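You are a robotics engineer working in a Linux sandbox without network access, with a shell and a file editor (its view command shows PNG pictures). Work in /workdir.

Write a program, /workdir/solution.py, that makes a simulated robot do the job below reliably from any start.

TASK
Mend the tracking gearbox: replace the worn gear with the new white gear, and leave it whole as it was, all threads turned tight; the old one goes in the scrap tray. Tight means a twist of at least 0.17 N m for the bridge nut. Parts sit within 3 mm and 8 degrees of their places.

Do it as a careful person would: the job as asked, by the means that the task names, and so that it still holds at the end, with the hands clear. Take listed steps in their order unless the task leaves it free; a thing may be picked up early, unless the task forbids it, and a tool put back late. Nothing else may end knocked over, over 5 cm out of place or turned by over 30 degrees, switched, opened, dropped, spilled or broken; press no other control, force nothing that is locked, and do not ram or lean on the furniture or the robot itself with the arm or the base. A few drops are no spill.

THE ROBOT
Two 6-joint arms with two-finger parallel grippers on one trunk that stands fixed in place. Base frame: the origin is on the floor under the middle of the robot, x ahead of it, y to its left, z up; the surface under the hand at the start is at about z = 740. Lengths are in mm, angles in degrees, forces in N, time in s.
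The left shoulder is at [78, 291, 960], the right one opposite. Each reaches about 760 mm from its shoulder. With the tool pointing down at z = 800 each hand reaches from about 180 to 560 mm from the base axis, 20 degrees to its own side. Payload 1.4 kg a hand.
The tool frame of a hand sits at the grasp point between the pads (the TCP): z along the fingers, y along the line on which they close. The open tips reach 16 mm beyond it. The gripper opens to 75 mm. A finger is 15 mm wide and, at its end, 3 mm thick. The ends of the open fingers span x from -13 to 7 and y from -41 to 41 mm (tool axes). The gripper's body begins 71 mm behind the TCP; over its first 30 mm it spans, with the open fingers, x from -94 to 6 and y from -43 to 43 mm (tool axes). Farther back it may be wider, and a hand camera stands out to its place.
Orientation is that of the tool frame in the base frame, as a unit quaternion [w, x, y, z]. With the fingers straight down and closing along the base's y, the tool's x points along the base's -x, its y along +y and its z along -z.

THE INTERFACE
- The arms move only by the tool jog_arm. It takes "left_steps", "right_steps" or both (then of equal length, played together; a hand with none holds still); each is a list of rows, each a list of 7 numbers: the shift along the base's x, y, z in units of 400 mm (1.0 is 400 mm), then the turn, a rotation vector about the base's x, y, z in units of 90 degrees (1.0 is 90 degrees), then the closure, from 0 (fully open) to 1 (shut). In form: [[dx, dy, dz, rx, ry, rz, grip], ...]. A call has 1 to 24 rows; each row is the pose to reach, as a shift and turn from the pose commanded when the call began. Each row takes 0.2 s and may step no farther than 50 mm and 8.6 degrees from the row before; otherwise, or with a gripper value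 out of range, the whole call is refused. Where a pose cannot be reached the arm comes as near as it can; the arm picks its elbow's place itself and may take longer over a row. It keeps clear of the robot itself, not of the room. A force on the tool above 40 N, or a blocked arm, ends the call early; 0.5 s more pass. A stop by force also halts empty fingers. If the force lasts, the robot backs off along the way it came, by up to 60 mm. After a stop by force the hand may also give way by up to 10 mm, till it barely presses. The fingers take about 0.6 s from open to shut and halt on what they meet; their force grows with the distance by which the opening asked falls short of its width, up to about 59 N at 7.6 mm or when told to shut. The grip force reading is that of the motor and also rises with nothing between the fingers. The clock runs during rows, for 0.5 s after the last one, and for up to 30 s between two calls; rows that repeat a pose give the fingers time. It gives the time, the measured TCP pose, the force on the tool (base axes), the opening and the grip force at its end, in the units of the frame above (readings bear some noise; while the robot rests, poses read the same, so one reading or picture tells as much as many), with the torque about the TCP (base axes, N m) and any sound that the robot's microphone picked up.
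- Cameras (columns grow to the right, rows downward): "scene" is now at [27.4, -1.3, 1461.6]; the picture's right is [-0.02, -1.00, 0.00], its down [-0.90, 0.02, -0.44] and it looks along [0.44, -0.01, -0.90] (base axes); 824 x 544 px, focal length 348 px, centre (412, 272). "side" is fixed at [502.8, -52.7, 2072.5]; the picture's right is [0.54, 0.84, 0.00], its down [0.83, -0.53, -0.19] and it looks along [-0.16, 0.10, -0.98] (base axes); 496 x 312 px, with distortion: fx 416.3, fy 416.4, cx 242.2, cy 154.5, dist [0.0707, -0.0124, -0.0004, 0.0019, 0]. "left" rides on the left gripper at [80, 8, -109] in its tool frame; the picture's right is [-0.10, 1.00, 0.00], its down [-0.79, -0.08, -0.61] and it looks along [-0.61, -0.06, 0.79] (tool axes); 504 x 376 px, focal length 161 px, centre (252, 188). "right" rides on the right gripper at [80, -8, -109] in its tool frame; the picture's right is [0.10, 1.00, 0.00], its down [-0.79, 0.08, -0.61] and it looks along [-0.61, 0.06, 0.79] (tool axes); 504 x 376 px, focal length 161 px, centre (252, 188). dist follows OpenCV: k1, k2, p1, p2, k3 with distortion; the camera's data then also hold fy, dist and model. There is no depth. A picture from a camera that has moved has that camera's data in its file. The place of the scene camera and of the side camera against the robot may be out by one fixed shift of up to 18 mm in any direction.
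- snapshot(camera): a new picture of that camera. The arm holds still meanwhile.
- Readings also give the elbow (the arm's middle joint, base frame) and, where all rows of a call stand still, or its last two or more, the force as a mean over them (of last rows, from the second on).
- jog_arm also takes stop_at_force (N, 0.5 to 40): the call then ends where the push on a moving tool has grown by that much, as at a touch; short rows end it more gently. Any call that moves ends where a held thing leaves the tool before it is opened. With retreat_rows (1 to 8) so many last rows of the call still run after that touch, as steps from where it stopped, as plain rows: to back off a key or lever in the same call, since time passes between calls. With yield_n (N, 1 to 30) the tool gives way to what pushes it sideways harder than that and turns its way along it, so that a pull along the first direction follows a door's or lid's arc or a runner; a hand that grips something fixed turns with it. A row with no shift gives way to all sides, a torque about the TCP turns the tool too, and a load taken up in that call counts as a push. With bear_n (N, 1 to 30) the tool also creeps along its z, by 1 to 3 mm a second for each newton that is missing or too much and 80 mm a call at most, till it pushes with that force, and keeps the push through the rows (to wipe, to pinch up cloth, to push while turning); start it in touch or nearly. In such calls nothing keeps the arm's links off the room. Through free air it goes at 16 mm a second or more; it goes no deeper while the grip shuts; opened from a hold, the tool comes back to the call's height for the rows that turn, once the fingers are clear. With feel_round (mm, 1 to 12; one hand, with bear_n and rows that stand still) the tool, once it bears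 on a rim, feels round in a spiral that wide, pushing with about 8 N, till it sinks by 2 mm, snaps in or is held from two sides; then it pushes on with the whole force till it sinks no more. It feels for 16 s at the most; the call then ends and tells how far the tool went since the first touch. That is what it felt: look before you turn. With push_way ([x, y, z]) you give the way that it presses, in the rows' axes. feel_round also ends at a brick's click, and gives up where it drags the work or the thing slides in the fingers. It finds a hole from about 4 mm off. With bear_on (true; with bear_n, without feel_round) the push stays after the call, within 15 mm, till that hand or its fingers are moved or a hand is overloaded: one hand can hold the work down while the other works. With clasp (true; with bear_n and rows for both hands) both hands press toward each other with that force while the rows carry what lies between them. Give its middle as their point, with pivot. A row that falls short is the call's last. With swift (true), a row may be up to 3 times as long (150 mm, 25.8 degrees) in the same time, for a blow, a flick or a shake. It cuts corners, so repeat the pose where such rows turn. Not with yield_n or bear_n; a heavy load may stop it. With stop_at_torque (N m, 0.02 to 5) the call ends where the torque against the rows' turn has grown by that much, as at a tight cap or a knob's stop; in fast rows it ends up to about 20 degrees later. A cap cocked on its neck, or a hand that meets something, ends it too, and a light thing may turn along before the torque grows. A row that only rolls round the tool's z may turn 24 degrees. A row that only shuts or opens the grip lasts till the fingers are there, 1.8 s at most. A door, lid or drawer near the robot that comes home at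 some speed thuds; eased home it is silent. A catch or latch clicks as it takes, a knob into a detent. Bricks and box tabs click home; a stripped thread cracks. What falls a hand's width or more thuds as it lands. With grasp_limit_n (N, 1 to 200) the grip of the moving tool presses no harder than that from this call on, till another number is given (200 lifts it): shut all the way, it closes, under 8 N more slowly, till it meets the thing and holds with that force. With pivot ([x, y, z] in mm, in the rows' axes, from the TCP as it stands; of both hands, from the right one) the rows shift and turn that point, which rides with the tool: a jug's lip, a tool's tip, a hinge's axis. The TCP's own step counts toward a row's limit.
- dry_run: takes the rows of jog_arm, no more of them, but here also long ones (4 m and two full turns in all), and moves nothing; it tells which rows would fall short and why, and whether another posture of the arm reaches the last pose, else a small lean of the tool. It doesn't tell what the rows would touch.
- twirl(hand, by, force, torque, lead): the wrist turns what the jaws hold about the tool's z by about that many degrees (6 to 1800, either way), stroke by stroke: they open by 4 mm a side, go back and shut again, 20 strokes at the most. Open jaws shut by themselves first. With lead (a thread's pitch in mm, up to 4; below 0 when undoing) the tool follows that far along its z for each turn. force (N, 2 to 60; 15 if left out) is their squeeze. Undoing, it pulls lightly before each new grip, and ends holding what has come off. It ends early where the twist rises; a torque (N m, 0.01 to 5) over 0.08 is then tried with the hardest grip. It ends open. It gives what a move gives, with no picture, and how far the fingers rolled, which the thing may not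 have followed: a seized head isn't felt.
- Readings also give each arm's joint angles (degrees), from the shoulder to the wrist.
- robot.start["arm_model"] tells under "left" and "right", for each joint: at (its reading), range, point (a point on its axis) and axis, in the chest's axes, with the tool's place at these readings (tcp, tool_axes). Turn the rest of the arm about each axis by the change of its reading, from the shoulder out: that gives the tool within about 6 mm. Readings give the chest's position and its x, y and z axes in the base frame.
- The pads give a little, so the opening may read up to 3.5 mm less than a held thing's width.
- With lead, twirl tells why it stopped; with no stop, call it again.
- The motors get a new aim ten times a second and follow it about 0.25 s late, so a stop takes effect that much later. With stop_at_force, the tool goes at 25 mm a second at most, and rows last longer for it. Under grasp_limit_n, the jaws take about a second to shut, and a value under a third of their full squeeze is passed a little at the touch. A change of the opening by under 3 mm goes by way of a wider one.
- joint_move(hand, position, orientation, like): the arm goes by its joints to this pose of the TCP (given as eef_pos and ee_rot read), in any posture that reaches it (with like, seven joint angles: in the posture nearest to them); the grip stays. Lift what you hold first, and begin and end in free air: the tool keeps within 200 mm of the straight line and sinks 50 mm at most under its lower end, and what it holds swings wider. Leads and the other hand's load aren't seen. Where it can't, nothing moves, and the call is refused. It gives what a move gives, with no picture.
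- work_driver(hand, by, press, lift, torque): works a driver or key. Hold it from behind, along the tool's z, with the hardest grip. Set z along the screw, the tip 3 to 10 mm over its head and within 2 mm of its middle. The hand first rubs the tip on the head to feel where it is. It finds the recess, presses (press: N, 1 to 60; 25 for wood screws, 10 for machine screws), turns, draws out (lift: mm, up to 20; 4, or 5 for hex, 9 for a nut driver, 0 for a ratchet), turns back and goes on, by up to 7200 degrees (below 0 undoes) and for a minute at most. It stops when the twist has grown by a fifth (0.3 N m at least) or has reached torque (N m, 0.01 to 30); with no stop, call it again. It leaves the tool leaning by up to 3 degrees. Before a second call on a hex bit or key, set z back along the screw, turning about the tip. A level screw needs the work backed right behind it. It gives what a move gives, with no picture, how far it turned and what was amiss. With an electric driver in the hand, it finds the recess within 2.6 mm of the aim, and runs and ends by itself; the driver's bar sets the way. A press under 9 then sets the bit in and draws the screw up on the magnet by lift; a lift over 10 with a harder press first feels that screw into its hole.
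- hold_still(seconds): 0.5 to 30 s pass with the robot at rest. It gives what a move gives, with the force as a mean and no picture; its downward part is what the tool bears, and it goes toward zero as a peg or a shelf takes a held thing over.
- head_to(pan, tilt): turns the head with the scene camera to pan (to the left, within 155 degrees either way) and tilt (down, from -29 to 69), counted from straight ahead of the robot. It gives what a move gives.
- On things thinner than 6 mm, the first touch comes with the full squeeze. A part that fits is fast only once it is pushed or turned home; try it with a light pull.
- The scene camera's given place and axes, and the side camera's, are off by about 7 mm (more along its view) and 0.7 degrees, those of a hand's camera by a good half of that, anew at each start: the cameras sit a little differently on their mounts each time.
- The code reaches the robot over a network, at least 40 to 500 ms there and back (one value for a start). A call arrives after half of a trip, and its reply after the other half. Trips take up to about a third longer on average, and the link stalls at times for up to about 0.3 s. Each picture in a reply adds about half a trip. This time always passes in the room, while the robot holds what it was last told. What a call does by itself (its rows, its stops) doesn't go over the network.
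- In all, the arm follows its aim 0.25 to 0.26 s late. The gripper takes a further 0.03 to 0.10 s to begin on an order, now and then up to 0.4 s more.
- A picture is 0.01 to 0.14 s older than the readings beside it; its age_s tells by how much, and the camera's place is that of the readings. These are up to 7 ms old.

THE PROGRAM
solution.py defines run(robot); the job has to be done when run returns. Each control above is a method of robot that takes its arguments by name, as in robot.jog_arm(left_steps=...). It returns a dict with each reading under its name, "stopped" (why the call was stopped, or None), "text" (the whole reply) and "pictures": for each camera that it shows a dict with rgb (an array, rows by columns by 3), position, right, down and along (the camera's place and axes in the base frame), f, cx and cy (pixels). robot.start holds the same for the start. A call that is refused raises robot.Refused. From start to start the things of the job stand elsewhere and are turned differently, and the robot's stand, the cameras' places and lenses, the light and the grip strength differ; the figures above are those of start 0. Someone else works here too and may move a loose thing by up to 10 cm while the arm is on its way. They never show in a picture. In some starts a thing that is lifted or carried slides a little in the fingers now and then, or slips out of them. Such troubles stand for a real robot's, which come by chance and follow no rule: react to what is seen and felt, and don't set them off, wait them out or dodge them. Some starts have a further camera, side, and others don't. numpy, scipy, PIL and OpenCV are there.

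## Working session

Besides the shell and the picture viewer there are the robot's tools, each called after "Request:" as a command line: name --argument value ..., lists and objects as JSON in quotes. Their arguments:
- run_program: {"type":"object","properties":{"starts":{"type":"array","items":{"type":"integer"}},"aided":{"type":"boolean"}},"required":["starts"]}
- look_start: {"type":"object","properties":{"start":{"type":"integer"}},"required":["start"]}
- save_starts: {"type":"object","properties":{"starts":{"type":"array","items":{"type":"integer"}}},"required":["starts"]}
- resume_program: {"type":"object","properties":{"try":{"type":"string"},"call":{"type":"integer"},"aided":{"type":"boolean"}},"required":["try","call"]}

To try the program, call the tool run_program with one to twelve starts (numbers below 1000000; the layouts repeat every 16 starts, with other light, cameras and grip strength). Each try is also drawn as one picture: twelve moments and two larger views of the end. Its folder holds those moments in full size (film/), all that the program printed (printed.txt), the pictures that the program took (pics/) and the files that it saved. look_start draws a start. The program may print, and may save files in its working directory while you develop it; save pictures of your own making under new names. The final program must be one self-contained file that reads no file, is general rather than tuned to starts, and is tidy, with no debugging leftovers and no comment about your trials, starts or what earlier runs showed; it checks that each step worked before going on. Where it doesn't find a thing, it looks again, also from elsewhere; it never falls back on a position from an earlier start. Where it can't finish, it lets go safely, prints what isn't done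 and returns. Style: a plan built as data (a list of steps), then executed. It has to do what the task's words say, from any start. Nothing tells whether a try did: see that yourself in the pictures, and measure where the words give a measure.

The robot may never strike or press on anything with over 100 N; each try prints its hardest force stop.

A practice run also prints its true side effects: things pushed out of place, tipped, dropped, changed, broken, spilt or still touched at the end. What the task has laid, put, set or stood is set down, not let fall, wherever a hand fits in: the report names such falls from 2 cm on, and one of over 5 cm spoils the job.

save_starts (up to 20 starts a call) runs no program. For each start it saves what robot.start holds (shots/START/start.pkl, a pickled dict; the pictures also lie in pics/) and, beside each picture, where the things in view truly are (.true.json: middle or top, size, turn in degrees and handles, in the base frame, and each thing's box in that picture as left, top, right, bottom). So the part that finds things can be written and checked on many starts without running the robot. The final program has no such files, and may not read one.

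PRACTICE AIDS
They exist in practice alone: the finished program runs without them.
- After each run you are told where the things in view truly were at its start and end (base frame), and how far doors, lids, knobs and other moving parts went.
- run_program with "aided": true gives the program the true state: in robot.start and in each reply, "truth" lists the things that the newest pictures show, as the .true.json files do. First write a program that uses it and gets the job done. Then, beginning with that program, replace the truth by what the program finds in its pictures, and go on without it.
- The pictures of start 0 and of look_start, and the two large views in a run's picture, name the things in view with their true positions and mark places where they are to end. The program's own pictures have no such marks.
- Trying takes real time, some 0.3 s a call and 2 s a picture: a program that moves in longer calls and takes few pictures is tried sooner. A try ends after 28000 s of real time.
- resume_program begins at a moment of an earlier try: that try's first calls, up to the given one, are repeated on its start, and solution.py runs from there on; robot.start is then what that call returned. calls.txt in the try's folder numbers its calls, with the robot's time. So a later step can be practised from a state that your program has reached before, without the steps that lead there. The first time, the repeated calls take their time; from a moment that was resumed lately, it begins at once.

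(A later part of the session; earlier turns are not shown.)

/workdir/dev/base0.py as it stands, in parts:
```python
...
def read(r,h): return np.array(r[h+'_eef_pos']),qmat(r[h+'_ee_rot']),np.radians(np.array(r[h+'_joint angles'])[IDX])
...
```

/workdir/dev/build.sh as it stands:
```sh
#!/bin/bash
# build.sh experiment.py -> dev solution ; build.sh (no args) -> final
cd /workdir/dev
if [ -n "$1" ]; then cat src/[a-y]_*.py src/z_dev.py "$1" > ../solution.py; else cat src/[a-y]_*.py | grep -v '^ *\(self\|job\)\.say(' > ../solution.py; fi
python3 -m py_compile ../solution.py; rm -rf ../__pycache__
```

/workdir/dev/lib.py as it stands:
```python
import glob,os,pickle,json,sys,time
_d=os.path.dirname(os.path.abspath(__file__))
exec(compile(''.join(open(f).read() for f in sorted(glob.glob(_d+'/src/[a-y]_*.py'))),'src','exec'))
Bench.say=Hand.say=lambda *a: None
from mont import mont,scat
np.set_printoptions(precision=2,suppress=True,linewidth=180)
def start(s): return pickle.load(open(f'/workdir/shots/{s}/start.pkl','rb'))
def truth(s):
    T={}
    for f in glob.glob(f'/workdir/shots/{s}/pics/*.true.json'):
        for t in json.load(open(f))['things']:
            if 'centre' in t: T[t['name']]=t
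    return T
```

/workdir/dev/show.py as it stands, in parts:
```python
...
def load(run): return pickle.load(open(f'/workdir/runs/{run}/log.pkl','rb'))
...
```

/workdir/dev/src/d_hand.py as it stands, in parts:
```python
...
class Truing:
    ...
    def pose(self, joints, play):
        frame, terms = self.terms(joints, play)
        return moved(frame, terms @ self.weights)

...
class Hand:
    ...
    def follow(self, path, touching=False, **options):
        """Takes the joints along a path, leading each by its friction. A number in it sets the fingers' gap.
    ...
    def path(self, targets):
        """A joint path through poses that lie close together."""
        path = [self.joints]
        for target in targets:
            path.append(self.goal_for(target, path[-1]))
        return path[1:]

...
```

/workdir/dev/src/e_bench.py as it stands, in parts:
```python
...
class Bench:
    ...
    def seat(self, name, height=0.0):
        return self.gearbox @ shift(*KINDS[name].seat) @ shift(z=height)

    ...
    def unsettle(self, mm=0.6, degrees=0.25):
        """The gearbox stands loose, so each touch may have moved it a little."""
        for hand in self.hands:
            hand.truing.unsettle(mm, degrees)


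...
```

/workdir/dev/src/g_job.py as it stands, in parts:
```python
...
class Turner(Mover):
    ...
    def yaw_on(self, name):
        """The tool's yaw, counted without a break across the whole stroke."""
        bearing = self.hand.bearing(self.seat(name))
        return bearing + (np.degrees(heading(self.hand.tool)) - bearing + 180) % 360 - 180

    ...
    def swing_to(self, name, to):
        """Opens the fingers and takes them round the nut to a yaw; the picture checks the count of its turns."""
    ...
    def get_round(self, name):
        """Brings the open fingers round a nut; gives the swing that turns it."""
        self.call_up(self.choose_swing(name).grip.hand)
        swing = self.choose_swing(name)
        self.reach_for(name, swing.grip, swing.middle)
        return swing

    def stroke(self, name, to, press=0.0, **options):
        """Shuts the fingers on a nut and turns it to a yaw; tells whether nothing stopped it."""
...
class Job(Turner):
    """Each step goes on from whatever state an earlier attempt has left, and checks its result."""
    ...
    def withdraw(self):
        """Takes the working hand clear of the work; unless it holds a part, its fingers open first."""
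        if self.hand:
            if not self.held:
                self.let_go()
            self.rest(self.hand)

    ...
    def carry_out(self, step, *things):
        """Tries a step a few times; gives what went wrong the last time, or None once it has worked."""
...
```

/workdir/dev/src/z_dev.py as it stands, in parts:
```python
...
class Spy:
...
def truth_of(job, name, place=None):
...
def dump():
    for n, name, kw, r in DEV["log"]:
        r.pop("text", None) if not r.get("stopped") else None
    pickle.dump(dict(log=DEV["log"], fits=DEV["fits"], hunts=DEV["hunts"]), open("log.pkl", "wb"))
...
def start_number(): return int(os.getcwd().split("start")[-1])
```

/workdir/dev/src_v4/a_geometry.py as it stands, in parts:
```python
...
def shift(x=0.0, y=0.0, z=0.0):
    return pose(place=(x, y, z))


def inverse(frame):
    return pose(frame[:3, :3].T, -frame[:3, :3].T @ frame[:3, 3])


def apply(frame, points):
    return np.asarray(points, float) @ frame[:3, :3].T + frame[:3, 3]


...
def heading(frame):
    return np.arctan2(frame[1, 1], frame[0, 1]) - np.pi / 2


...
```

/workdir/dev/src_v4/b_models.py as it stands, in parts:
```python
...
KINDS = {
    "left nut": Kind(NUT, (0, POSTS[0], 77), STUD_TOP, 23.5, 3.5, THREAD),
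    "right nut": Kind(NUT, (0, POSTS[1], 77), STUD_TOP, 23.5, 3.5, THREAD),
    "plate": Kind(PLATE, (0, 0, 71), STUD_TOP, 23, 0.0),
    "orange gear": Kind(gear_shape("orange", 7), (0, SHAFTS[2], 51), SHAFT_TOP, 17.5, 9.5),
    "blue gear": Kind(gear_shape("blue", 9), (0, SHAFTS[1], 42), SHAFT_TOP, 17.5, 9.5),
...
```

```bash
cd /workdir/runs; for s in 35 43 36; do echo "=== $s"; awk '/MARK 14/{f=1} f' 016_start$s/trace.txt | grep -E 'stroke|torque|on pin|NOTE' | tail -16 | sed -E 's/ [LR] gap/ g/; s/ nut//' | cut -c1-170; done; for s in 33 34 40 41 42 44 45 53; do echo "=== $s"; grep -E 'aimed right' 016_start$s/trace.txt | tail -1 | sed -E 's/ [LR] gap/ g/; s/err .*//; s/ nut//';  awk '/MARK 14/{f=1} f' 016_start$s/trace.txt | grep -E 'torque' | tail -5 | sed -E 's/ [LR] gap/ g/; s/err .*//; s/ nut//'; done
```

```text
=== 35
  807 stroke right 1.68 True g 23.4 Fz 1 Mz 0.11 | true [   0 -105   86] yaw -165 tilt 0 err [-0.  -0.   0.1] mytilt 0.0
  811 on pin right 0.72 [-0.   0.   1.6 -0.  -0.   0. ] g 37.2 Fz -1 Mz -0.05 | true [   0 -105   86] yaw -166 tilt 0 err [-0.  -0.   0.1] mytilt 0.0
  812 stroke right 1.34 True g 23.4 Fz 0 Mz -0.04 | true [   0 -105   86] yaw 74 tilt 0 err [-0.  -0.  -0.3] mytilt 0.0
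  815 on pin right 0.67 [-0.1  0.   1.4  0.   0.   0. ] g 37.2 Fz -0 Mz -0.03 | true [   0 -105   86] yaw 74 tilt 0 err [-0.  -0.  -0.3] mytilt 0.0
  816 stroke right 1.01 True g 23.4 Fz 1 Mz 0.10 | true [   0 -105   85] yaw -46 tilt 0 err [-0.  -0.   0.4] mytilt 0.0
  820 on pin right 0.69 [-0.1 -0.   1.   0.  -0.  -0. ] g 37.2 Fz 0 Mz -0.05 | true [   1 -105   85] yaw -46 tilt 0 err [-1.  -0.   0.4] mytilt 0.0
  821 stroke right 0.68 True g 23.4 Fz -1 Mz 0.09 | true [   1 -105   85] yaw -166 tilt 0 err [-1.  -0.   0.1] mytilt 0.0
  825 on pin right 0.66 [-0.1  0.   0.7 -0.  -0.   0. ] g 37.2 Fz -1 Mz 0.00 | true [   1 -105   85] yaw -166 tilt 0 err [-1.  -0.   0.1] mytilt 0.0
  826 stroke right 0.4 True g 23.4 Fz -0 Mz 0.14 | true [   1 -105   85] yaw 93 tilt 0 err [-1.  -0.  -0.2] mytilt 0.0
  830 on pin right 0.72 [-0.1  0.1  0.4  0.  -0.  -0. ] g 37.2 Fz 1 Mz -0.04 | true [   1 -105   85] yaw 93 tilt 0 err [-1.  -0.  -0.2] mytilt 0.0
  833 on pin right 0.72 [-0.1  0.2  0.4  0.   0.  -0. ] g 37.2 Fz -1 Mz -0.05 | true [   1 -105   85] yaw 93 tilt 0 err [-1.  -0.  -0.2] mytilt 0.0
  834 torque right 56.0 55.78 0.4 g 37.2 Fz 0 Mz 0.04 | true [   1 -105   85] yaw 93 tilt 0 err [-1.  -0.  -0.2] mytilt 0.0
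  835 torque right 52.0 52.2 0.4 g 37.2 Fz 1 Mz 0.02 | true [   1 -105   85] yaw 93 tilt 0 err [-1.  -0.  -0.2] mytilt 0.0
  837 torque right 48.0 48.54 0.4 g 23.4 Fz 1 Mz 0.29 | true [   1 -105   85] yaw 92 tilt 0 err [-1.  -0.  -0.2] mytilt 0.0
  838 torque right 44.0 45.86 0.39 g 23.2 Fz 1 Mz 0.48 | true [   1 -105   85] yaw 90 tilt 0 err [-1.  -0.  -0.2] mytilt 0.0
  842 on pin right 0.75 [-0.   0.   0.3 -0.   0.   0. ] g 37.2 Fz 0 Mz 0.01 | true [   1 -105   85] yaw 90 tilt 0 err [-1.  -0.  -0.2] mytilt 0.0
=== 43
  794 stroke right 1.72 True g 23.7 Fz 2 Mz 0.09 | true [   1 -105   86] yaw -48 tilt 0 err [-1.   0.   0.1] mytilt 0.0
  798 on pin right 0.98 [-0.1 -0.1  1.9  0.  -0.  -0. ] g 37.8 Fz -0 Mz 0.00 | true [   1 -105   86] yaw -47 tilt 0 err [-1.   0.   0.1] mytilt 0.0
  799 stroke right 1.33 True g 23.8 Fz 0 Mz 0.09 | true [   1 -104   86] yaw 173 tilt 0 err [-1.  -1.  -0.3] mytilt 0.0
  803 on pin right 1.0 [-0.1 -0.1  1.5  0.  -0.   0. ] g 37.8 Fz -1 Mz -0.02 | true [   1 -104   86] yaw 173 tilt 0 err [-1.  -1.  -0.3] mytilt 0.0
  804 stroke right 0.94 True g 23.4 Fz -1 Mz 0.10 | true [   1 -105   85] yaw 33 tilt 0 err [-1.   0.   0.3] mytilt 0.0
  808 on pin right 1.0 [-0.2 -0.1  1.  -0.  -0.  -0. ] g 37.3 Fz -1 Mz -0.04 | true [   1 -105   85] yaw 33 tilt 0 err [-1.   0.   0.3] mytilt 0.0
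  809 stroke right 0.55 True g 23.7 Fz 0 Mz 0.08 | true [   1 -105   85] yaw -108 tilt 0 err [-1.  0. -0.] mytilt 0.0
  813 on pin right 0.96 [-0.1 -0.1  0.6  0.   0.  -0. ] g 37.8 Fz -1 Mz 0.00 | true [   1 -105   85] yaw -108 tilt 0 err [-1.  0. -0.] mytilt 0.0
  814 stroke right 0.4 True g 23.8 Fz 3 Mz 0.07 | true [   2 -105   85] yaw -162 tilt 0 err [-2.   0.  -0.2] mytilt 0.0
  818 on pin right 0.89 [-0.1 -0.1  0.5  0.  -0.  -0. ] g 37.8 Fz -1 Mz -0.02 | true [   2 -105   85] yaw -162 tilt 0 err [-2.   0.  -0.2] mytilt 0.0
  821 on pin right 0.96 [-0.  -0.1  0.5  0.   0.  -0. ] g 37.8 Fz -1 Mz 0.03 | true [   2 -105   85] yaw -162 tilt 0 err [-2.   0.  -0.2] mytilt 0.0
  822 torque right 66.0 65.57 0.4 g 37.8 Fz -0 Mz 0.01 | true [   2 -105   85] yaw -162 tilt 0 err [-2.   0.  -0.2] mytilt 0.0
  823 torque right 62.0 61.89 0.4 g 37.8 Fz 0 Mz 0.06 | true [   2 -105   85] yaw -162 tilt 0 err [-2.   0.  -0.2] mytilt 0.0
  825 torque right 58.0 58.87 0.4 g 23.7 Fz -1 Mz 0.30 | true [   1 -105   85] yaw -165 tilt 0 err [-1.   0.  -0.2] mytilt 0.0
  826 torque right 54.0 55.77 0.39 g 23.7 Fz -0 Mz 0.43 | true [   1 -105   85] yaw -168 tilt 0 err [-1.   0.  -0.2] mytilt 0.0
  830 on pin right 0.95 [-0.1  0.1  0.7  0.  -0.  -0. ] g 37.6 Fz 0 Mz 0.02 | true [   1 -105   85] yaw -168 tilt 0 err [-1.   0.  -0.2] mytilt 0.0
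=== 36
  660 stroke right 1.29 True g 23.5 Fz -0 Mz 0.06 | true [  -2 -105   86] yaw 126 tilt 0 err [ 2.  -0.  -0.3] mytilt 0.0
  664 on pin right 0.78 [ 0.1 -0.1  1.2  0.  -0.  -0. ] g 37.7 Fz -0 Mz -0.03 | true [  -2 -105   86] yaw 126 tilt 0 err [ 2.  -0.  -0.3] mytilt 0.0
  665 stroke right 0.82 True g 23.5 Fz 1 Mz 0.10 | true [  -2 -105   85] yaw -45 tilt 0 err [ 2.  -0.   0.2] mytilt 0.0
  669 on pin right 0.85 [ 0.  -0.   0.7  0.  -0.  -0. ] g 37.4 Fz 0 Mz -0.01 | true [  -2 -105   85] yaw -44 tilt 0 err [ 2.  -0.   0.2] mytilt 0.0
  670 stroke right 0.4 True g 23.8 Fz 1 Mz 0.10 | true [  -1 -105   85] yaw 165 tilt 0 err [ 1.  -0.  -0.2] mytilt 0.0
  673 on pin right 0.81 [ 0.  -0.   0.3  0.   0.  -0. ] g 37.7 Fz 0 Mz -0.04 | true [  -2 -105   85] yaw 165 tilt 0 err [ 2.  -0.  -0.2] mytilt 0.0
  677 on pin right 0.71 [ 0.  -0.1  0.3  0.  -0.   0. ] g 37.7 Fz 1 Mz 0.02 | true [  -2 -105   85] yaw 165 tilt 0 err [ 2.  -0.  -0.2] mytilt 0.0
  678 torque right 66.0 66.04 0.4 g 37.7 Fz 0 Mz 0.04 | true [  -2 -105   85] yaw 165 tilt 0 err [ 2.  -0.  -0.2] mytilt 0.0
  679 torque right 62.0 61.78 0.4 g 37.7 Fz -0 Mz 0.03 | true [  -2 -105   85] yaw 165 tilt 0 err [ 2.  -0.  -0.2] mytilt 0.0
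  681 torque right 58.0 58.51 0.4 g 23.5 Fz 1 Mz 0.15 | true [  -1 -105   85] yaw 156 tilt 0 err [ 1.  -0.  -0.2] mytilt 0.0
  682 torque right 54.0 54.55 0.39 g 23.5 Fz -0 Mz 0.13 | true [  -1 -105   85] yaw 152 tilt 0 err [ 1.  -0.  -0.2] mytilt 0.0
  683 torque right 50.0 50.99 0.38 g 23.5 Fz 0 Mz 0.17 | true [  -1 -105   85] yaw 148 tilt 0 err [ 1.  -0.  -0.2] mytilt 0.0
  684 torque right 46.0 46.92 0.37 g 23.5 Fz 0 Mz 0.19 | true [  -1 -105   85] yaw 144 tilt 0 err [ 1.  -0.  -0.2] mytilt 0.0
  685 torque right 42.0 43.12 0.36 g 23.5 Fz 0 Mz 0.23 | true [  -1 -105   85] yaw 140 tilt 0 err [ 1.  -0.  -0.2] mytilt 0.0
  686 torque right 38.0 40.26 0.35 g 23.5 Fz 0 Mz 0.48 | true [  -1 -105   85] yaw 138 tilt 0 err [ 1.  -0.  -0.3] mytilt 0.0
  690 on pin right 0.82 [-0.3 -0.2  0.5 -0.  -0.  -0. ] g 37.4 Fz -1 Mz 0.05 | true [  -1 -105   85] yaw 138 tilt 0 err [ 1.  -0.  -0.3] mytilt 0.0
=== 33
  602 aimed right g 23.8 Fz 1 Mz 0.07 | true [   1 -105  100] yaw 113 tilt 0 
  707 torque right 4.0 5.73 -0.02 g 23.8 Fz 1 Mz 0.25 | true [   0 -105   84] yaw 94 tilt 0 
  708 torque right -0.0 2.26 -0.05 g 23.8 Fz 1 Mz 0.30 | true [   0 -105   84] yaw 91 tilt 0 
  709 torque right -4.0 -1.56 -0.06 g 23.8 Fz 2 Mz 0.30 | true [   0 -105   84] yaw 87 tilt 0 
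  710 torque right -8.0 -5.26 -0.07 g 23.8 Fz -0 Mz 0.37 | true [   0 -105   84] yaw 84 tilt 0 
  711 torque right -12.0 -9.0 -0.08 g 23.6 Fz -0 Mz 0.38 | true [   0 -105   84] yaw 83 tilt 0 
=== 34
  615 aimed right g 23.5 Fz 0 Mz 0.04 | true [   0 -105  100] yaw 112 tilt 0 
  736 torque right 28.0 29.27 -0.01 g 23.4 Fz 1 Mz 0.23 | true [   0 -105   84] yaw 98 tilt 0 
  737 torque right 24.0 25.49 -0.04 g 23.4 Fz 2 Mz 0.22 | true [   0 -105   84] yaw 94 tilt 0 
  738 torque right 20.0 21.83 -0.05 g 23.4 Fz -1 Mz 0.27 | true [   0 -105   84] yaw 91 tilt 0 
  739 torque right 16.0 18.31 -0.06 g 23.4 Fz 0 Mz 0.30 | true [   0 -105   84] yaw 87 tilt 0 
  740 torque right 12.0 14.26 -0.07 g 23.2 Fz 1 Mz 0.42 | true [   0 -105   84] yaw 84 tilt 0 
=== 40
  617 aimed right g 23.8 Fz 1 Mz -0.01 | true [   0 -104  100] yaw 2 tilt 0 
  726 torque right 10.0 11.03 -0.02 g 23.2 Fz -0 Mz 0.18 | true [   0 -105   84] yaw -12 tilt 0 
  727 torque right 6.0 7.23 -0.03 g 23.2 Fz -2 Mz 0.21 | true [   0 -105   84] yaw -16 tilt 0 
  728 torque right 2.0 3.77 -0.05 g 23.2 Fz -1 Mz 0.25 | true [   0 -105   84] yaw -19 tilt 0 
  729 torque right -2.0 0.06 -0.06 g 23.2 Fz -2 Mz 0.30 | true [   0 -105   84] yaw -23 tilt 0 
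  730 torque right -6.0 -3.21 -0.07 g 23.2 Fz -2 Mz 0.40 | true [   0 -105   84] yaw -26 tilt 0 
=== 41
  603 aimed right g 23.6 Fz 0 Mz 0.02 | true [   1 -106   99] yaw 102 tilt 1 
  714 torque right 38.0 38.98 0.02 g 23.6 Fz -0 Mz 0.11 | true [   0 -105   84] yaw 95 tilt 0 
  715 torque right 28.0 29.41 -0.01 g 23.6 Fz -0 Mz 0.22 | true [   0 -105   84] yaw 85 tilt 0 
  716 torque right 24.0 25.89 -0.04 g 23.6 Fz 0 Mz 0.25 | true [   0 -105   84] yaw 82 tilt 0 
  717 torque right 20.0 22.3 -0.05 g 23.6 Fz -3 Mz 0.34 | true [   0 -105   84] yaw 78 tilt 0 
  718 torque right 16.0 18.64 -0.06 g 23.6 Fz -1 Mz 0.40 | true [   1 -105   84] yaw 75 tilt 0 
=== 42
  665 aimed right g 23.6 Fz -0 Mz 0.04 | true [   0 -105   99] yaw 111 tilt 0 
  774 torque right 28.0 29.33 -0.01 g 23.4 Fz 2 Mz 0.16 | true [   0 -105   84] yaw 96 tilt 0 
  775 torque right 24.0 25.58 -0.04 g 23.4 Fz -0 Mz 0.22 | true [   0 -105   84] yaw 92 tilt 0 
  776 torque right 20.0 21.91 -0.05 g 23.4 Fz 0 Mz 0.26 | true [   0 -105   84] yaw 89 tilt 0 
  777 torque right 16.0 18.22 -0.06 g 23.4 Fz 0 Mz 0.33 | true [   0 -105   84] yaw 86 tilt 0 
  778 torque right 12.0 14.51 -0.07 g 23.2 Fz -2 Mz 0.38 | true [   0 -105   84] yaw 84 tilt 0 
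=== 44
  961 aimed right g 22.9 Fz 1 Mz 0.03 | true [   0 -105  101] yaw 96 tilt 0 
  1067 torque right 4.0 5.39 -0.04 g 23.3 Fz -1 Mz 0.17 | true [  -1 -105   84] yaw 80 tilt 0 
  1068 torque right 0.0 1.62 -0.05 g 23.3 Fz 0 Mz 0.25 | true [  -1 -105   84] yaw 77 tilt 0 
  1069 torque right -4.0 -2.05 -0.06 g 23.3 Fz -1 Mz 0.30 | true [  -1 -105   84] yaw 74 tilt 0 
  1070 torque right -8.0 -5.93 -0.07 g 22.9 Fz -1 Mz 0.31 | true [  -1 -105   84] yaw 71 tilt 0 
  1071 torque right -12.0 -9.48 -0.08 g 22.9 Fz 0 Mz 0.42 | true [  -1 -105   84] yaw 68 tilt 0 
=== 45
  661 aimed right g 23.8 Fz 2 Mz 0.03 | true [   1 -105  101] yaw 90 tilt 1 
  782 torque right 28.0 29.31 -0.01 g 23.5 Fz -1 Mz 0.23 | true [   1 -105   84] yaw 73 tilt 0 
  783 torque right 24.0 25.81 -0.04 g 23.5 Fz 0 Mz 0.29 | true [   1 -105   84] yaw 70 tilt 0 
  784 torque right 20.0 22.03 -0.05 g 23.5 Fz 4 Mz 0.32 | true [   1 -105   84] yaw 66 tilt 0 
  785 torque right 16.0 18.59 -0.06 g 23.5 Fz 2 Mz 0.32 | true [   1 -105   84] yaw 63 tilt 0 
  786 torque right 12.0 14.4 -0.07 g 23.5 Fz 1 Mz 0.38 | true [   1 -105   84] yaw 62 tilt 0 
=== 53
  620 aimed right g 23.4 Fz 2 Mz 0.01 | true [  -1 -105  101] yaw 130 tilt 1 
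  719 torque right 8.0 9.24 -0.01 g 23.4 Fz -3 Mz 0.20 | true [   0 -105   84] yaw 114 tilt 0 
  720 torque right 4.0 5.68 -0.04 g 23.4 Fz -3 Mz 0.27 | true [   0 -105   84] yaw 110 tilt 0 
  721 torque right 0.0 2.17 -0.05 g 23.4 Fz -2 Mz 0.29 | true [   0 -105   84] yaw 107 tilt 0 
  722 torque right -4.0 -1.41 -0.06 g 23.4 Fz -2 Mz 0.39 | true [   0 -105   84] yaw 103 tilt 0 
  723 torque right -8.0 -5.04 -0.08 g 23.4 Fz -1 Mz 0.48 | true [   0 -105   84] yaw 100 tilt 0 
```

```bash
cd /workdir/dev; cat > t34.py <<'EOF'
from show import *
for run,a,b in (('016_start35',826,842),('016_start43',821,828),('016_start36',677,688),('016_start34',732,741)):
    L=load(run); print(run)
    for n,name,kw,r in L['log']:
        if a<=n<=b and name=='jog_arm':
            s='left' if 'left_steps' in kw else 'right'
            q=r[s+'_ee_rot']; R=Rotation.from_quat(q[1:]+q[:1]).as_matrix()
            print('  ',n,s[0],np.array(r[s+'_eef_pos']),'lean %.0f yaw %.1f'%(np.degrees(np.arccos(-R[2,2])),np.degrees(heading(R))),'F',np.array(r[s+'_force']),'M',np.array(r[s+'_moment']),'g',r[s+'_finger_gap'],np.array(r[s+'_joint angles'])[[0,1,3,4,5,6]])
EOF
timeout 100 python3 t34.py; python3 show.py 016_start35 830 833 842 -n -s 2 -c 3 --crop 100 40 400 260 >/dev/null
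```

```text
016_start35
   826 l [526.    3.2 854.8] lean 35 yaw -70.7 F [-6.   2.5 -0.4] M [0.15 0.13 0.14] g 23.4 [ 28.9  49.   66.8  35.   69.  -37. ]
   827 l [519.2 -14.  853.8] lean 34 yaw 29.3 F [ 4.5 -2.8  0.6] M [ 0.04  0.13 -0.08] g 37.2 [ 39.1  59.7  45.5  57.3 119.3  65.2]
   831 l [519.6 -14.  854.3] lean 34 yaw 29.7 F [-5.2  5.2 -0.3] M [-0.04  0.   -0.03] g 37.2 [ 39.1  59.7  45.4  57.4 119.3  65.6]
   834 l [518.4 -12.  851.4] lean 34 yaw 25.5 F [ 5.  -6.3  0. ] M [ 0.04 -0.04  0.04] g 37.2 [ 38.9  57.7  50.   53.2 118.1  60.6]
   835 l [517.4 -10.5 852.3] lean 34 yaw 21.9 F [ 3.3 -4.7  1. ] M [0.01 0.01 0.02] g 37.2 [ 38.7  55.3  54.6  49.1 117.2  56.5]
   836 l [516.9 -11.3 852.7] lean 34 yaw 21.3 F [ 1.8 -2.2 -0.5] M [-0.18 -0.18  0.06] g 23.4 [ 38.7  55.3  54.5  49.1 116.8  56. ]
   837 l [516.7 -10.4 853.2] lean 34 yaw 18.3 F [ 4.7 -5.5  1.3] M [0.27 0.22 0.29] g 23.4 [ 38.4  53.3  58.3  45.3 115.6  52.5]
   838 l [516.3 -10.  853.6] lean 34 yaw 15.5 F [ 3.5 -6.8  1. ] M [0.07 0.39 0.48] g 23.2 [ 38.1  51.8  61.2  42.4 114.1  49.6]
   839 l [519.4  -2.3 856.8] lean 36 yaw -30.1 F [ 7.8 -6.3  0. ] M [0.06 0.1  0.11] g 37.2 [33.4 44.1 76.2 24.  91.2  3.2]
016_start43
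   822 r [531.7 -43.6 848.8] lean 34 yaw -264.0 F [ 9.7  2.5 -0.3] M [0.   0.05 0.01] g 37.8 [ 23.   55.5  54.5  55.3  58.6 -69.9]
   823 r [530.1 -42.4 849.5] lean 35 yaw -267.7 F [6.2 1.4 0.3] M [-0.01  0.03  0.06] g 37.8 [ 23.3  53.1  59.   50.6  59.3 -65.4]
   824 r [530.  -43.2 849.6] lean 35 yaw -267.7 F [-1.1 -1.1  0.2] M [ 0.11 -0.29 -0.08] g 23.7 [ 23.3  53.1  59.1  50.7  59.4 -65.5]
   825 r [529.1 -42.9 850.1] lean 35 yaw 89.2 F [ 6.1  1.  -0.9] M [0.05 0.15 0.3 ] g 23.7 [ 23.4  51.3  62.5  47.1  60.  -61.9]
   826 r [527.9 -43.  850.5] lean 35 yaw 86.1 F [ 4.7  0.2 -0.1] M [0.1  0.08 0.43] g 23.7 [ 23.6  49.6  65.8  43.6  61.  -58.3]
   827 r [518.  -39.3 852.4] lean 35 yaw 30.5 F [6.9 3.1 0.3] M [-0.02  0.1   0.12] g 37.6 [29.4 39.7 84.7 20.4 88.9 -0.7]
016_start36
   678 l [466.4  -3.3 846.3] lean 17 yaw 26.8 F [ 4.4 -4.8  0.2] M [ 0.05 -0.02  0.04] g 37.7 [ 37.1  54.5  54.3  61.6 104.4  63. ]
   679 l [465.5  -3.3 846. ] lean 17 yaw 22.6 F [ 4.4 -4.1 -0.5] M [0.04 0.   0.03] g 37.7 [ 37.2  53.7  55.9  59.8 103.9  58.7]
   680 l [465.   -5.2 846.9] lean 17 yaw 22.6 F [-0.5  0.4 -0.3] M [-0.28 -0.17 -0.01] g 23.5 [ 37.3  53.7  55.8  59.8 103.7  59. ]
   681 l [465.2  -4.4 846.6] lean 17 yaw 19.3 F [ 0.9 -1.5  1.4] M [-0.22 -0.1   0.15] g 23.5 [ 37.1  53.6  56.   59.1 103.   55.4]
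   682 l [465.4  -3.6 847. ] lean 17 yaw 15.3 F [ 2.9 -3.  -0.2] M [-0.03 -0.01  0.13] g 23.5 [ 37.1  52.9  57.3  57.5 102.3  51.3]
   683 l [465.   -3.3 846.9] lean 17 yaw 11.6 F [ 0.7 -1.4  0.5] M [-0.02  0.1   0.17] g 23.5 [ 37.   52.3  58.5  56.  101.7  47.7]
   684 l [464.9  -3.1 847.2] lean 18 yaw 7.6 F [ 2.  -2.7  0.1] M [0.1  0.27 0.19] g 23.5 [ 37.   51.8  59.5  54.7 100.9  43.6]
   685 l [464.7  -3.  847.3] lean 18 yaw 3.9 F [ 4.4 -3.3  0.2] M [-0.08  0.12  0.23] g 23.5 [ 37.   51.5  59.9  53.9 100.1  39.8]
   686 l [464.7  -2.6 847.4] lean 18 yaw 1.0 F [ 3.6 -3.5  0.2] M [0.01 0.03 0.48] g 23.5 [36.9 51.1 60.7 52.9 99.3 36.9]
   687 l [463.4   1.6 847.5] lean 18 yaw -39.5 F [-2.4  0.6  0.4] M [0.05 0.03 0.12] g 37.4 [36.4 49.5 63.7 48.8 88.8 -2.9]
016_start34
   732 r [479.4 -91.9 849.7] lean 9 yaw 88.0 F [-3.9 -1.5  0.2] M [ 0.02 -0.18  0.03] g 23.4 [ 28.5  48.8  64.   61.9  83.  -59.3]
   733 r [479.2 -91.9 849.5] lean 9 yaw 84.5 F [0.5 0.4 2.5] M [-0.02  0.19  0.02] g 23.4 [ 28.5  48.9  63.9  61.5  83.3 -55.8]
   734 r [479.2 -91.9 849.5] lean 9 yaw 74.8 F [-6.3 -2.4 -0.2] M [ 0.09 -0.2   0.06] g 23.4 [ 28.2  49.1  63.5  60.5  84.1 -46.4]
   735 r [479.1 -91.6 849.6] lean 9 yaw 64.7 F [-0.5  0.5  0.9] M [-0.04  0.22  0.1 ] g 23.4 [ 28.   49.7  62.5  60.2  85.4 -36.4]
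   736 r [478.5 -91.3 849.2] lean 9 yaw 55.4 F [-1.6 -1.5  1.1] M [0.05 0.26 0.23] g 23.4 [ 27.7  49.7  62.5  59.4  86.5 -27.5]
   737 r [478.6 -91.4 849.2] lean 9 yaw 51.6 F [-0.2 -0.8  1.5] M [-0.05  0.27  0.22] g 23.4 [ 27.6  49.8  62.3  59.2  86.9 -23.9]
   738 r [478.4 -91.3 849.1] lean 9 yaw 48.0 F [-4.6 -3.  -0.6] M [-0.02 -0.04  0.27] g 23.4 [ 27.4  49.9  62.2  59.1  87.3 -20.4]
   739 r [478.4 -91.2 849.4] lean 9 yaw 44.5 F [-1.3 -1.   0.5] M [0.02 0.26 0.3 ] g 23.4 [ 27.3  50.   62.   59.   87.9 -17. ]
   740 r [478.7 -91.  849.4] lean 9 yaw 40.3 F [2.4 1.3 1.3] M [0.05 0.2  0.42] g 23.2 [ 27.2  50.   61.9  58.8  88.6 -13.1]
   741 r [478.9 -89.7 849.7] lean 10 yaw 26.4 F [-5.7 -2.8 -1.4] M [-0.03  0.03  0.07] g 37.1 [26.6 50.  61.9 58.5 89.9  0.3]
```

View /workdir/pics/z.png

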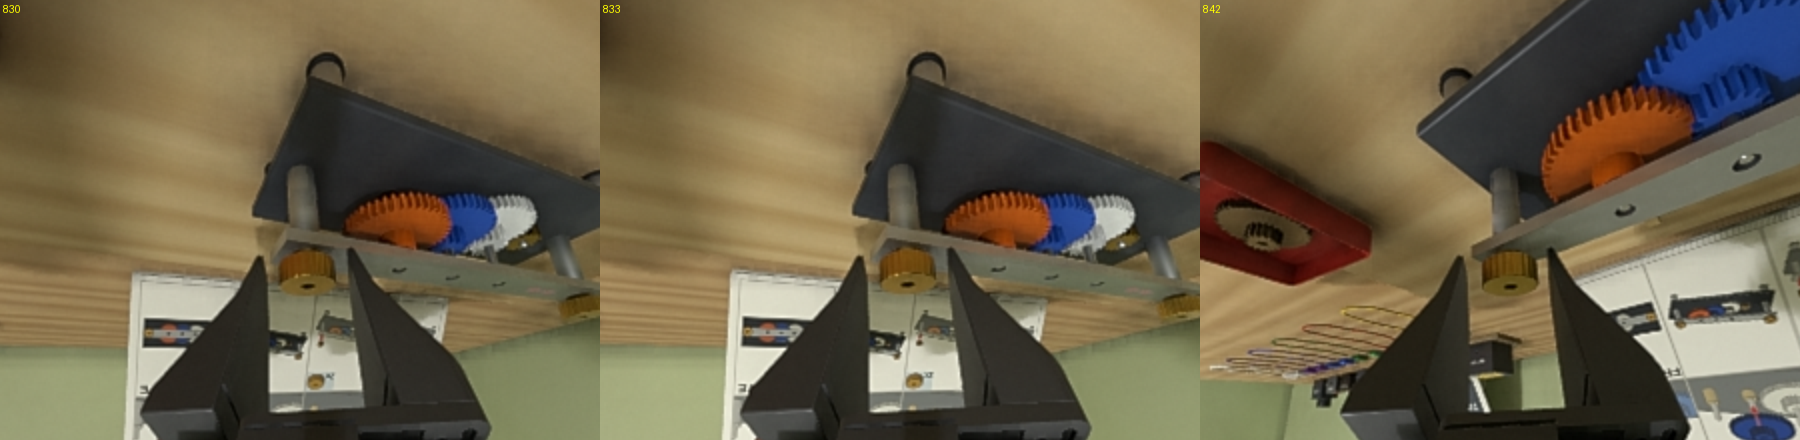

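```bash
cd /workdir/dev; cat > exp/bind.py <<'EOF'
import traceback
def main(robot):
    job = Job(robot); n = start_number(); name = "right nut"; kind = KINDS[name]
    job.carry_out(Job.survey)
    swing = job.get_round(name); hand = job.hand
    print("SWING", hand.side, swing.grip.lean, swing.low, swing.middle, swing.high)
    job.swing_to(name, swing.high)
    while job.seated[name] < 0.25:
        job.swing_to(name, swing.low); job.stroke(name, swing.high)
    for up in (0, 3, -2, 5, 0, 3):
        while job.seated[name] < 0.55:
            job.swing_to(name, swing.low); job.stroke(name, swing.high)
        place = shift(z=up) @ job.seat(name, 0.4)
        yaw, last = min(swing.high, swing.middle + 70) - 8, max(swing.low, swing.middle - 70)
        def at(yaw):
            hand.follow(hand.path([job.grip.pose(place, kind, yaw)]) * 6, touching=True)
            corner = apply(inverse(job.seat(name)) @ hand.tool, [(6, s * hand.gap / 2, 14) for s in (-1, 1)])[:, 2].min()
            return "%d:%.2f/%.1f" % (yaw - swing.middle, hand.torque, corner)
        job.swing_to(name, yaw + 8); out = [at(yaw + 4), at(yaw), "|"]; hand.follow([0.0]); job.unsettle(); y0 = job.yaw_on(name)
        for step in [4] * 6 + [10] * 11:
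            yaw -= step
            if yaw < last: break
            out.append(at(yaw))
            if hand.torque > 0.6 or hand.gap < 20: break
        job.seated[name] -= (y0 - job.yaw_on(name)) / 360
        print("PASS up", up, " ".join(out), "count %.2f" % job.seated[name], truth_of(job, name)[:40])
    job.withdraw()
def run(robot):
    out = sys.stdout; sys.stdout = open("trace.txt", "w", buffering=1)
    try: main(Spy(robot))
    except Exception: traceback.print_exc(file=sys.stdout)
    finally:
        dump(); sys.stdout = out
        print(open("trace.txt").read().strip().split("\n")[-1][:100])
EOF
./build.sh exp/bind.py
```

```text
(no output)
```

Request:
run_program --starts '[35,36,43,48,19]' --aided true

```text
start 35: the program ran to its end; ended at 232 s after 149 calls; force stops 0; side effects: none; picture: runs/017_start35/film.png
truly, at the start (base frame, mm): white gear middle [390.0, 133.0, 757.0], turned 74.0 degrees; blue gear middle [525.0, 97.0, 800.0], turned -86.0 degrees; orange gear middle [525.0, 59.0, 809.0], turned -86.0 degrees; bridge plate middle [525.0, 110.0, 823.0], turned -90.0 degrees; bridge nut middle [525.0, 215.0, 833.0], turned -90.0 degrees; bridge nut middle [525.0, 5.0, 833.0], turned -90.0 degrees; worn gear middle [525.0, 134.0, 791.0], turned -86.0 degrees; scrap tray top [478.0, -175.0, 753.0], turned -97.0 degrees; gearbox chassis middle [525.0, 110.0, 794.0], turned -90.0 degrees; scrap tray middle [478.0, -175.0, 761.0], turned -97.0 degrees; gearbox board middle [555.0, 110.0, 749.0], turned -90.0 degrees
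truly, at the end (base frame, mm): white gear middle [390.0, 133.0, 757.0], turned 74.0 degrees; blue gear middle [524.0, 96.0, 800.0], turned -87.0 degrees; orange gear middle [523.0, 59.0, 809.0], turned -87.0 degrees; bridge plate middle [524.0, 109.0, 823.0], turned -91.0 degrees; bridge nut middle [525.0, 214.0, 833.0], turned -91.0 degrees; bridge nut middle [523.0, 4.0, 834.0], turned 158.0 degrees; worn gear middle [524.0, 134.0, 791.0], turned -87.0 degrees; scrap tray top [478.0, -175.0, 753.0], turned -97.0 degrees; scrap tray middle [478.0, -175.0, 761.0], turned -97.0 degrees; gearbox chassis middle [524.0, 109.0, 794.0], turned -91.0 degrees; gearbox board middle [555.0, 110.0, 749.0], turned -90.0 degrees
PASS up 3 56:0.04/-0.8 52:0.04/-0.6 | 48:0.15/0.0 44:0.19/0.2 40:0.30/0.2 36:0.42/0.4 32:0.72/0.6 co

start 36: the program ran to its end; ended at 330 s after 203 calls; force stops 0; side effects: none; picture: runs/017_start36/film.png
truly, at the start (base frame, mm): white gear middle [354.0, 167.0, 758.0], turned 148.0 degrees; blue gear middle [475.0, 96.0, 800.0], turned -86.0 degrees; orange gear middle [475.0, 59.0, 809.0], turned -86.0 degrees; bridge plate middle [475.0, 110.0, 823.0], turned -90.0 degrees; bridge nut middle [475.0, 215.0, 833.0], turned -90.0 degrees; bridge nut middle [475.0, 5.0, 833.0], turned -90.0 degrees; worn gear middle [475.0, 134.0, 791.0], turned -86.0 degrees; scrap tray top [530.0, -120.0, 753.0], turned -90.0 degrees; gearbox chassis middle [475.0, 110.0, 794.0], turned -90.0 degrees; gearbox board middle [505.0, 110.0, 749.0], turned -90.0 degrees; scrap tray middle [530.0, -120.0, 761.0], turned -90.0 degrees
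truly, at the end (base frame, mm): white gear middle [354.0, 167.0, 758.0], turned 148.0 degrees; blue gear middle [474.0, 97.0, 800.0], turned -86.0 degrees; orange gear middle [474.0, 59.0, 809.0], turned -86.0 degrees; bridge plate middle [474.0, 110.0, 823.0], turned -90.0 degrees; bridge nut middle [475.0, 215.0, 833.0], turned -90.0 degrees; bridge nut middle [473.0, 5.0, 834.0], turned 119.0 degrees; worn gear middle [474.0, 134.0, 791.0], turned -86.0 degrees; scrap tray top [530.0, -120.0, 753.0], turned -90.0 degrees; gearbox chassis middle [474.0, 110.0, 794.0], turned -90.0 degrees; gearbox board middle [505.0, 110.0, 749.0], turned -90.0 degrees; scrap tray middle [530.0, -120.0, 761.0], turned -90.0 degrees
PASS up 3 66:0.03/5.5 62:0.02/5.1 | 58:0.03/5.1 54:0.02/5.2 50:0.06/5.2 46:0.03/5.2 42:0.02/5.1 38:0

start 43: the program ran to its end; ended at 239 s after 158 calls; force stops 0; side effects: none; picture: runs/017_start43/film.png
truly, at the start (base frame, mm): white gear middle [392.0, -71.0, 757.0], turned -90.0 degrees; blue gear middle [525.0, 47.0, 800.0], turned -86.0 degrees; orange gear middle [525.0, 9.0, 809.0], turned -86.0 degrees; bridge plate middle [525.0, 60.0, 823.0], turned -90.0 degrees; bridge nut middle [525.0, 165.0, 833.0], turned -90.0 degrees; bridge nut middle [525.0, -45.0, 833.0], turned -90.0 degrees; worn gear middle [525.0, 84.0, 791.0], turned -86.0 degrees; scrap tray top [545.0, -153.0, 753.0], turned 148.0 degrees; scrap tray middle [545.0, -153.0, 761.0], turned 148.0 degrees; gearbox chassis middle [525.0, 60.0, 794.0], turned -90.0 degrees; gearbox board middle [555.0, 60.0, 749.0], turned -90.0 degrees
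truly, at the end (base frame, mm): white gear middle [392.0, -71.0, 757.0], turned -90.0 degrees; blue gear middle [524.0, 47.0, 800.0], turned -86.0 degrees; orange gear middle [524.0, 9.0, 809.0], turned -86.0 degrees; bridge plate middle [524.0, 60.0, 823.0], turned -90.0 degrees; bridge nut middle [525.0, 165.0, 833.0], turned -90.0 degrees; bridge nut middle [524.0, -45.0, 834.0], turned 73.0 degrees; worn gear middle [525.0, 84.0, 791.0], turned -86.0 degrees; scrap tray top [545.0, -153.0, 753.0], turned 148.0 degrees; scrap tray middle [545.0, -153.0, 761.0], turned 148.0 degrees; gearbox chassis middle [525.0, 60.0, 794.0], turned -90.0 degrees
PASS up 3 66:0.02/-2.2 61:0.02/1.6 | 57:0.21/1.5 53:0.17/1.5 49:0.17/1.6 45:0.16/1.6 41:0.14/1.6 37:

start 48: the program ran to its end; ended at 311 s after 188 calls; force stops 0; side effects: none; picture: runs/017_start48/film.png
truly, at the start (base frame, mm): white gear middle [291.0, -122.0, 758.0], turned 78.0 degrees; blue gear middle [375.0, 97.0, 800.0], turned -86.0 degrees; orange gear middle [375.0, 59.0, 809.0], turned -86.0 degrees; bridge plate middle [375.0, 110.0, 823.0], turned -90.0 degrees; bridge nut middle [375.0, 215.0, 833.0], turned -90.0 degrees; bridge nut middle [375.0, 5.0, 833.0], turned -90.0 degrees; worn gear middle [375.0, 134.0, 791.0], turned -86.0 degrees; scrap tray top [430.0, -120.0, 753.0], turned -90.0 degrees; gearbox chassis middle [375.0, 110.0, 794.0], turned -90.0 degrees; scrap tray middle [430.0, -120.0, 761.0], turned -90.0 degrees; gearbox board middle [405.0, 110.0, 749.0], turned -90.0 degrees; gearbox leaflet middle [685.0, 118.0, 873.0], turned -89.0 degrees
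truly, at the end (base frame, mm): white gear middle [291.0, -122.0, 758.0], turned 78.0 degrees; blue gear middle [375.0, 96.0, 800.0], turned -86.0 degrees; orange gear middle [375.0, 59.0, 809.0], turned -86.0 degrees; bridge plate middle [375.0, 110.0, 823.0], turned -90.0 degrees; bridge nut middle [375.0, 215.0, 833.0], turned -90.0 degrees; bridge nut middle [375.0, 5.0, 834.0], turned 177.0 degrees; worn gear middle [375.0, 134.0, 791.0], turned -86.0 degrees; scrap tray top [430.0, -120.0, 753.0], turned -90.0 degrees; gearbox chassis middle [375.0, 110.0, 794.0], turned -90.0 degrees; scrap tray middle [430.0, -120.0, 761.0], turned -90.0 degrees; gearbox board middle [405.0, 110.0, 749.0], turned -90.0 degrees; yellow lead middle [563.0, -348.0, 743.0]; red lead middle [563.0, -473.0, 743.0]
PASS up 3 66:0.03/6.9 62:0.01/10.0 | 58:0.05/10.0 54:0.05/10.2 50:0.07/10.2 46:0.08/10.1 42:0.03/10.

start 19: the program ran to its end; ended at 203 s after 136 calls; force stops 0; side effects: none; picture: runs/017_start19/film.png
truly, at the start (base frame, mm): white gear middle [390.0, 133.0, 757.0], turned 74.0 degrees; blue gear middle [525.0, 96.0, 800.0], turned -86.0 degrees; orange gear middle [525.0, 59.0, 809.0], turned -86.0 degrees; bridge plate middle [525.0, 110.0, 823.0], turned -90.0 degrees; bridge nut middle [525.0, 215.0, 833.0], turned -90.0 degrees; bridge nut middle [525.0, 5.0, 833.0], turned -90.0 degrees; worn gear middle [525.0, 134.0, 791.0], turned -86.0 degrees; scrap tray top [478.0, -175.0, 753.0], turned -97.0 degrees; gearbox chassis middle [525.0, 110.0, 794.0], turned -90.0 degrees; scrap tray middle [478.0, -175.0, 761.0], turned -97.0 degrees; gearbox board middle [555.0, 110.0, 749.0], turned -90.0 degrees
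truly, at the end (base frame, mm): white gear middle [390.0, 133.0, 757.0], turned 74.0 degrees; blue gear middle [524.0, 96.0, 800.0], turned -87.0 degrees; orange gear middle [524.0, 58.0, 809.0], turned -87.0 degrees; bridge plate middle [525.0, 109.0, 823.0], turned -90.0 degrees; bridge nut middle [525.0, 214.0, 833.0], turned -90.0 degrees; bridge nut middle [524.0, 4.0, 834.0], turned 120.0 degrees; worn gear middle [525.0, 133.0, 791.0], turned -87.0 degrees; scrap tray top [478.0, -175.0, 753.0], turned -97.0 degrees; scrap tray middle [478.0, -175.0, 761.0], turned -97.0 degrees; gearbox chassis middle [525.0, 109.0, 794.0], turned -90.0 degrees; gearbox board middle [555.0, 110.0, 749.0], turned -90.0 degrees
PASS up 3 56:0.03/-0.4 52:0.03/-0.4 | 48:0.15/0.6 44:0.36/1.0 40:0.45/1.2 36:0.49/1.3 32:0.68/1.4 co
```

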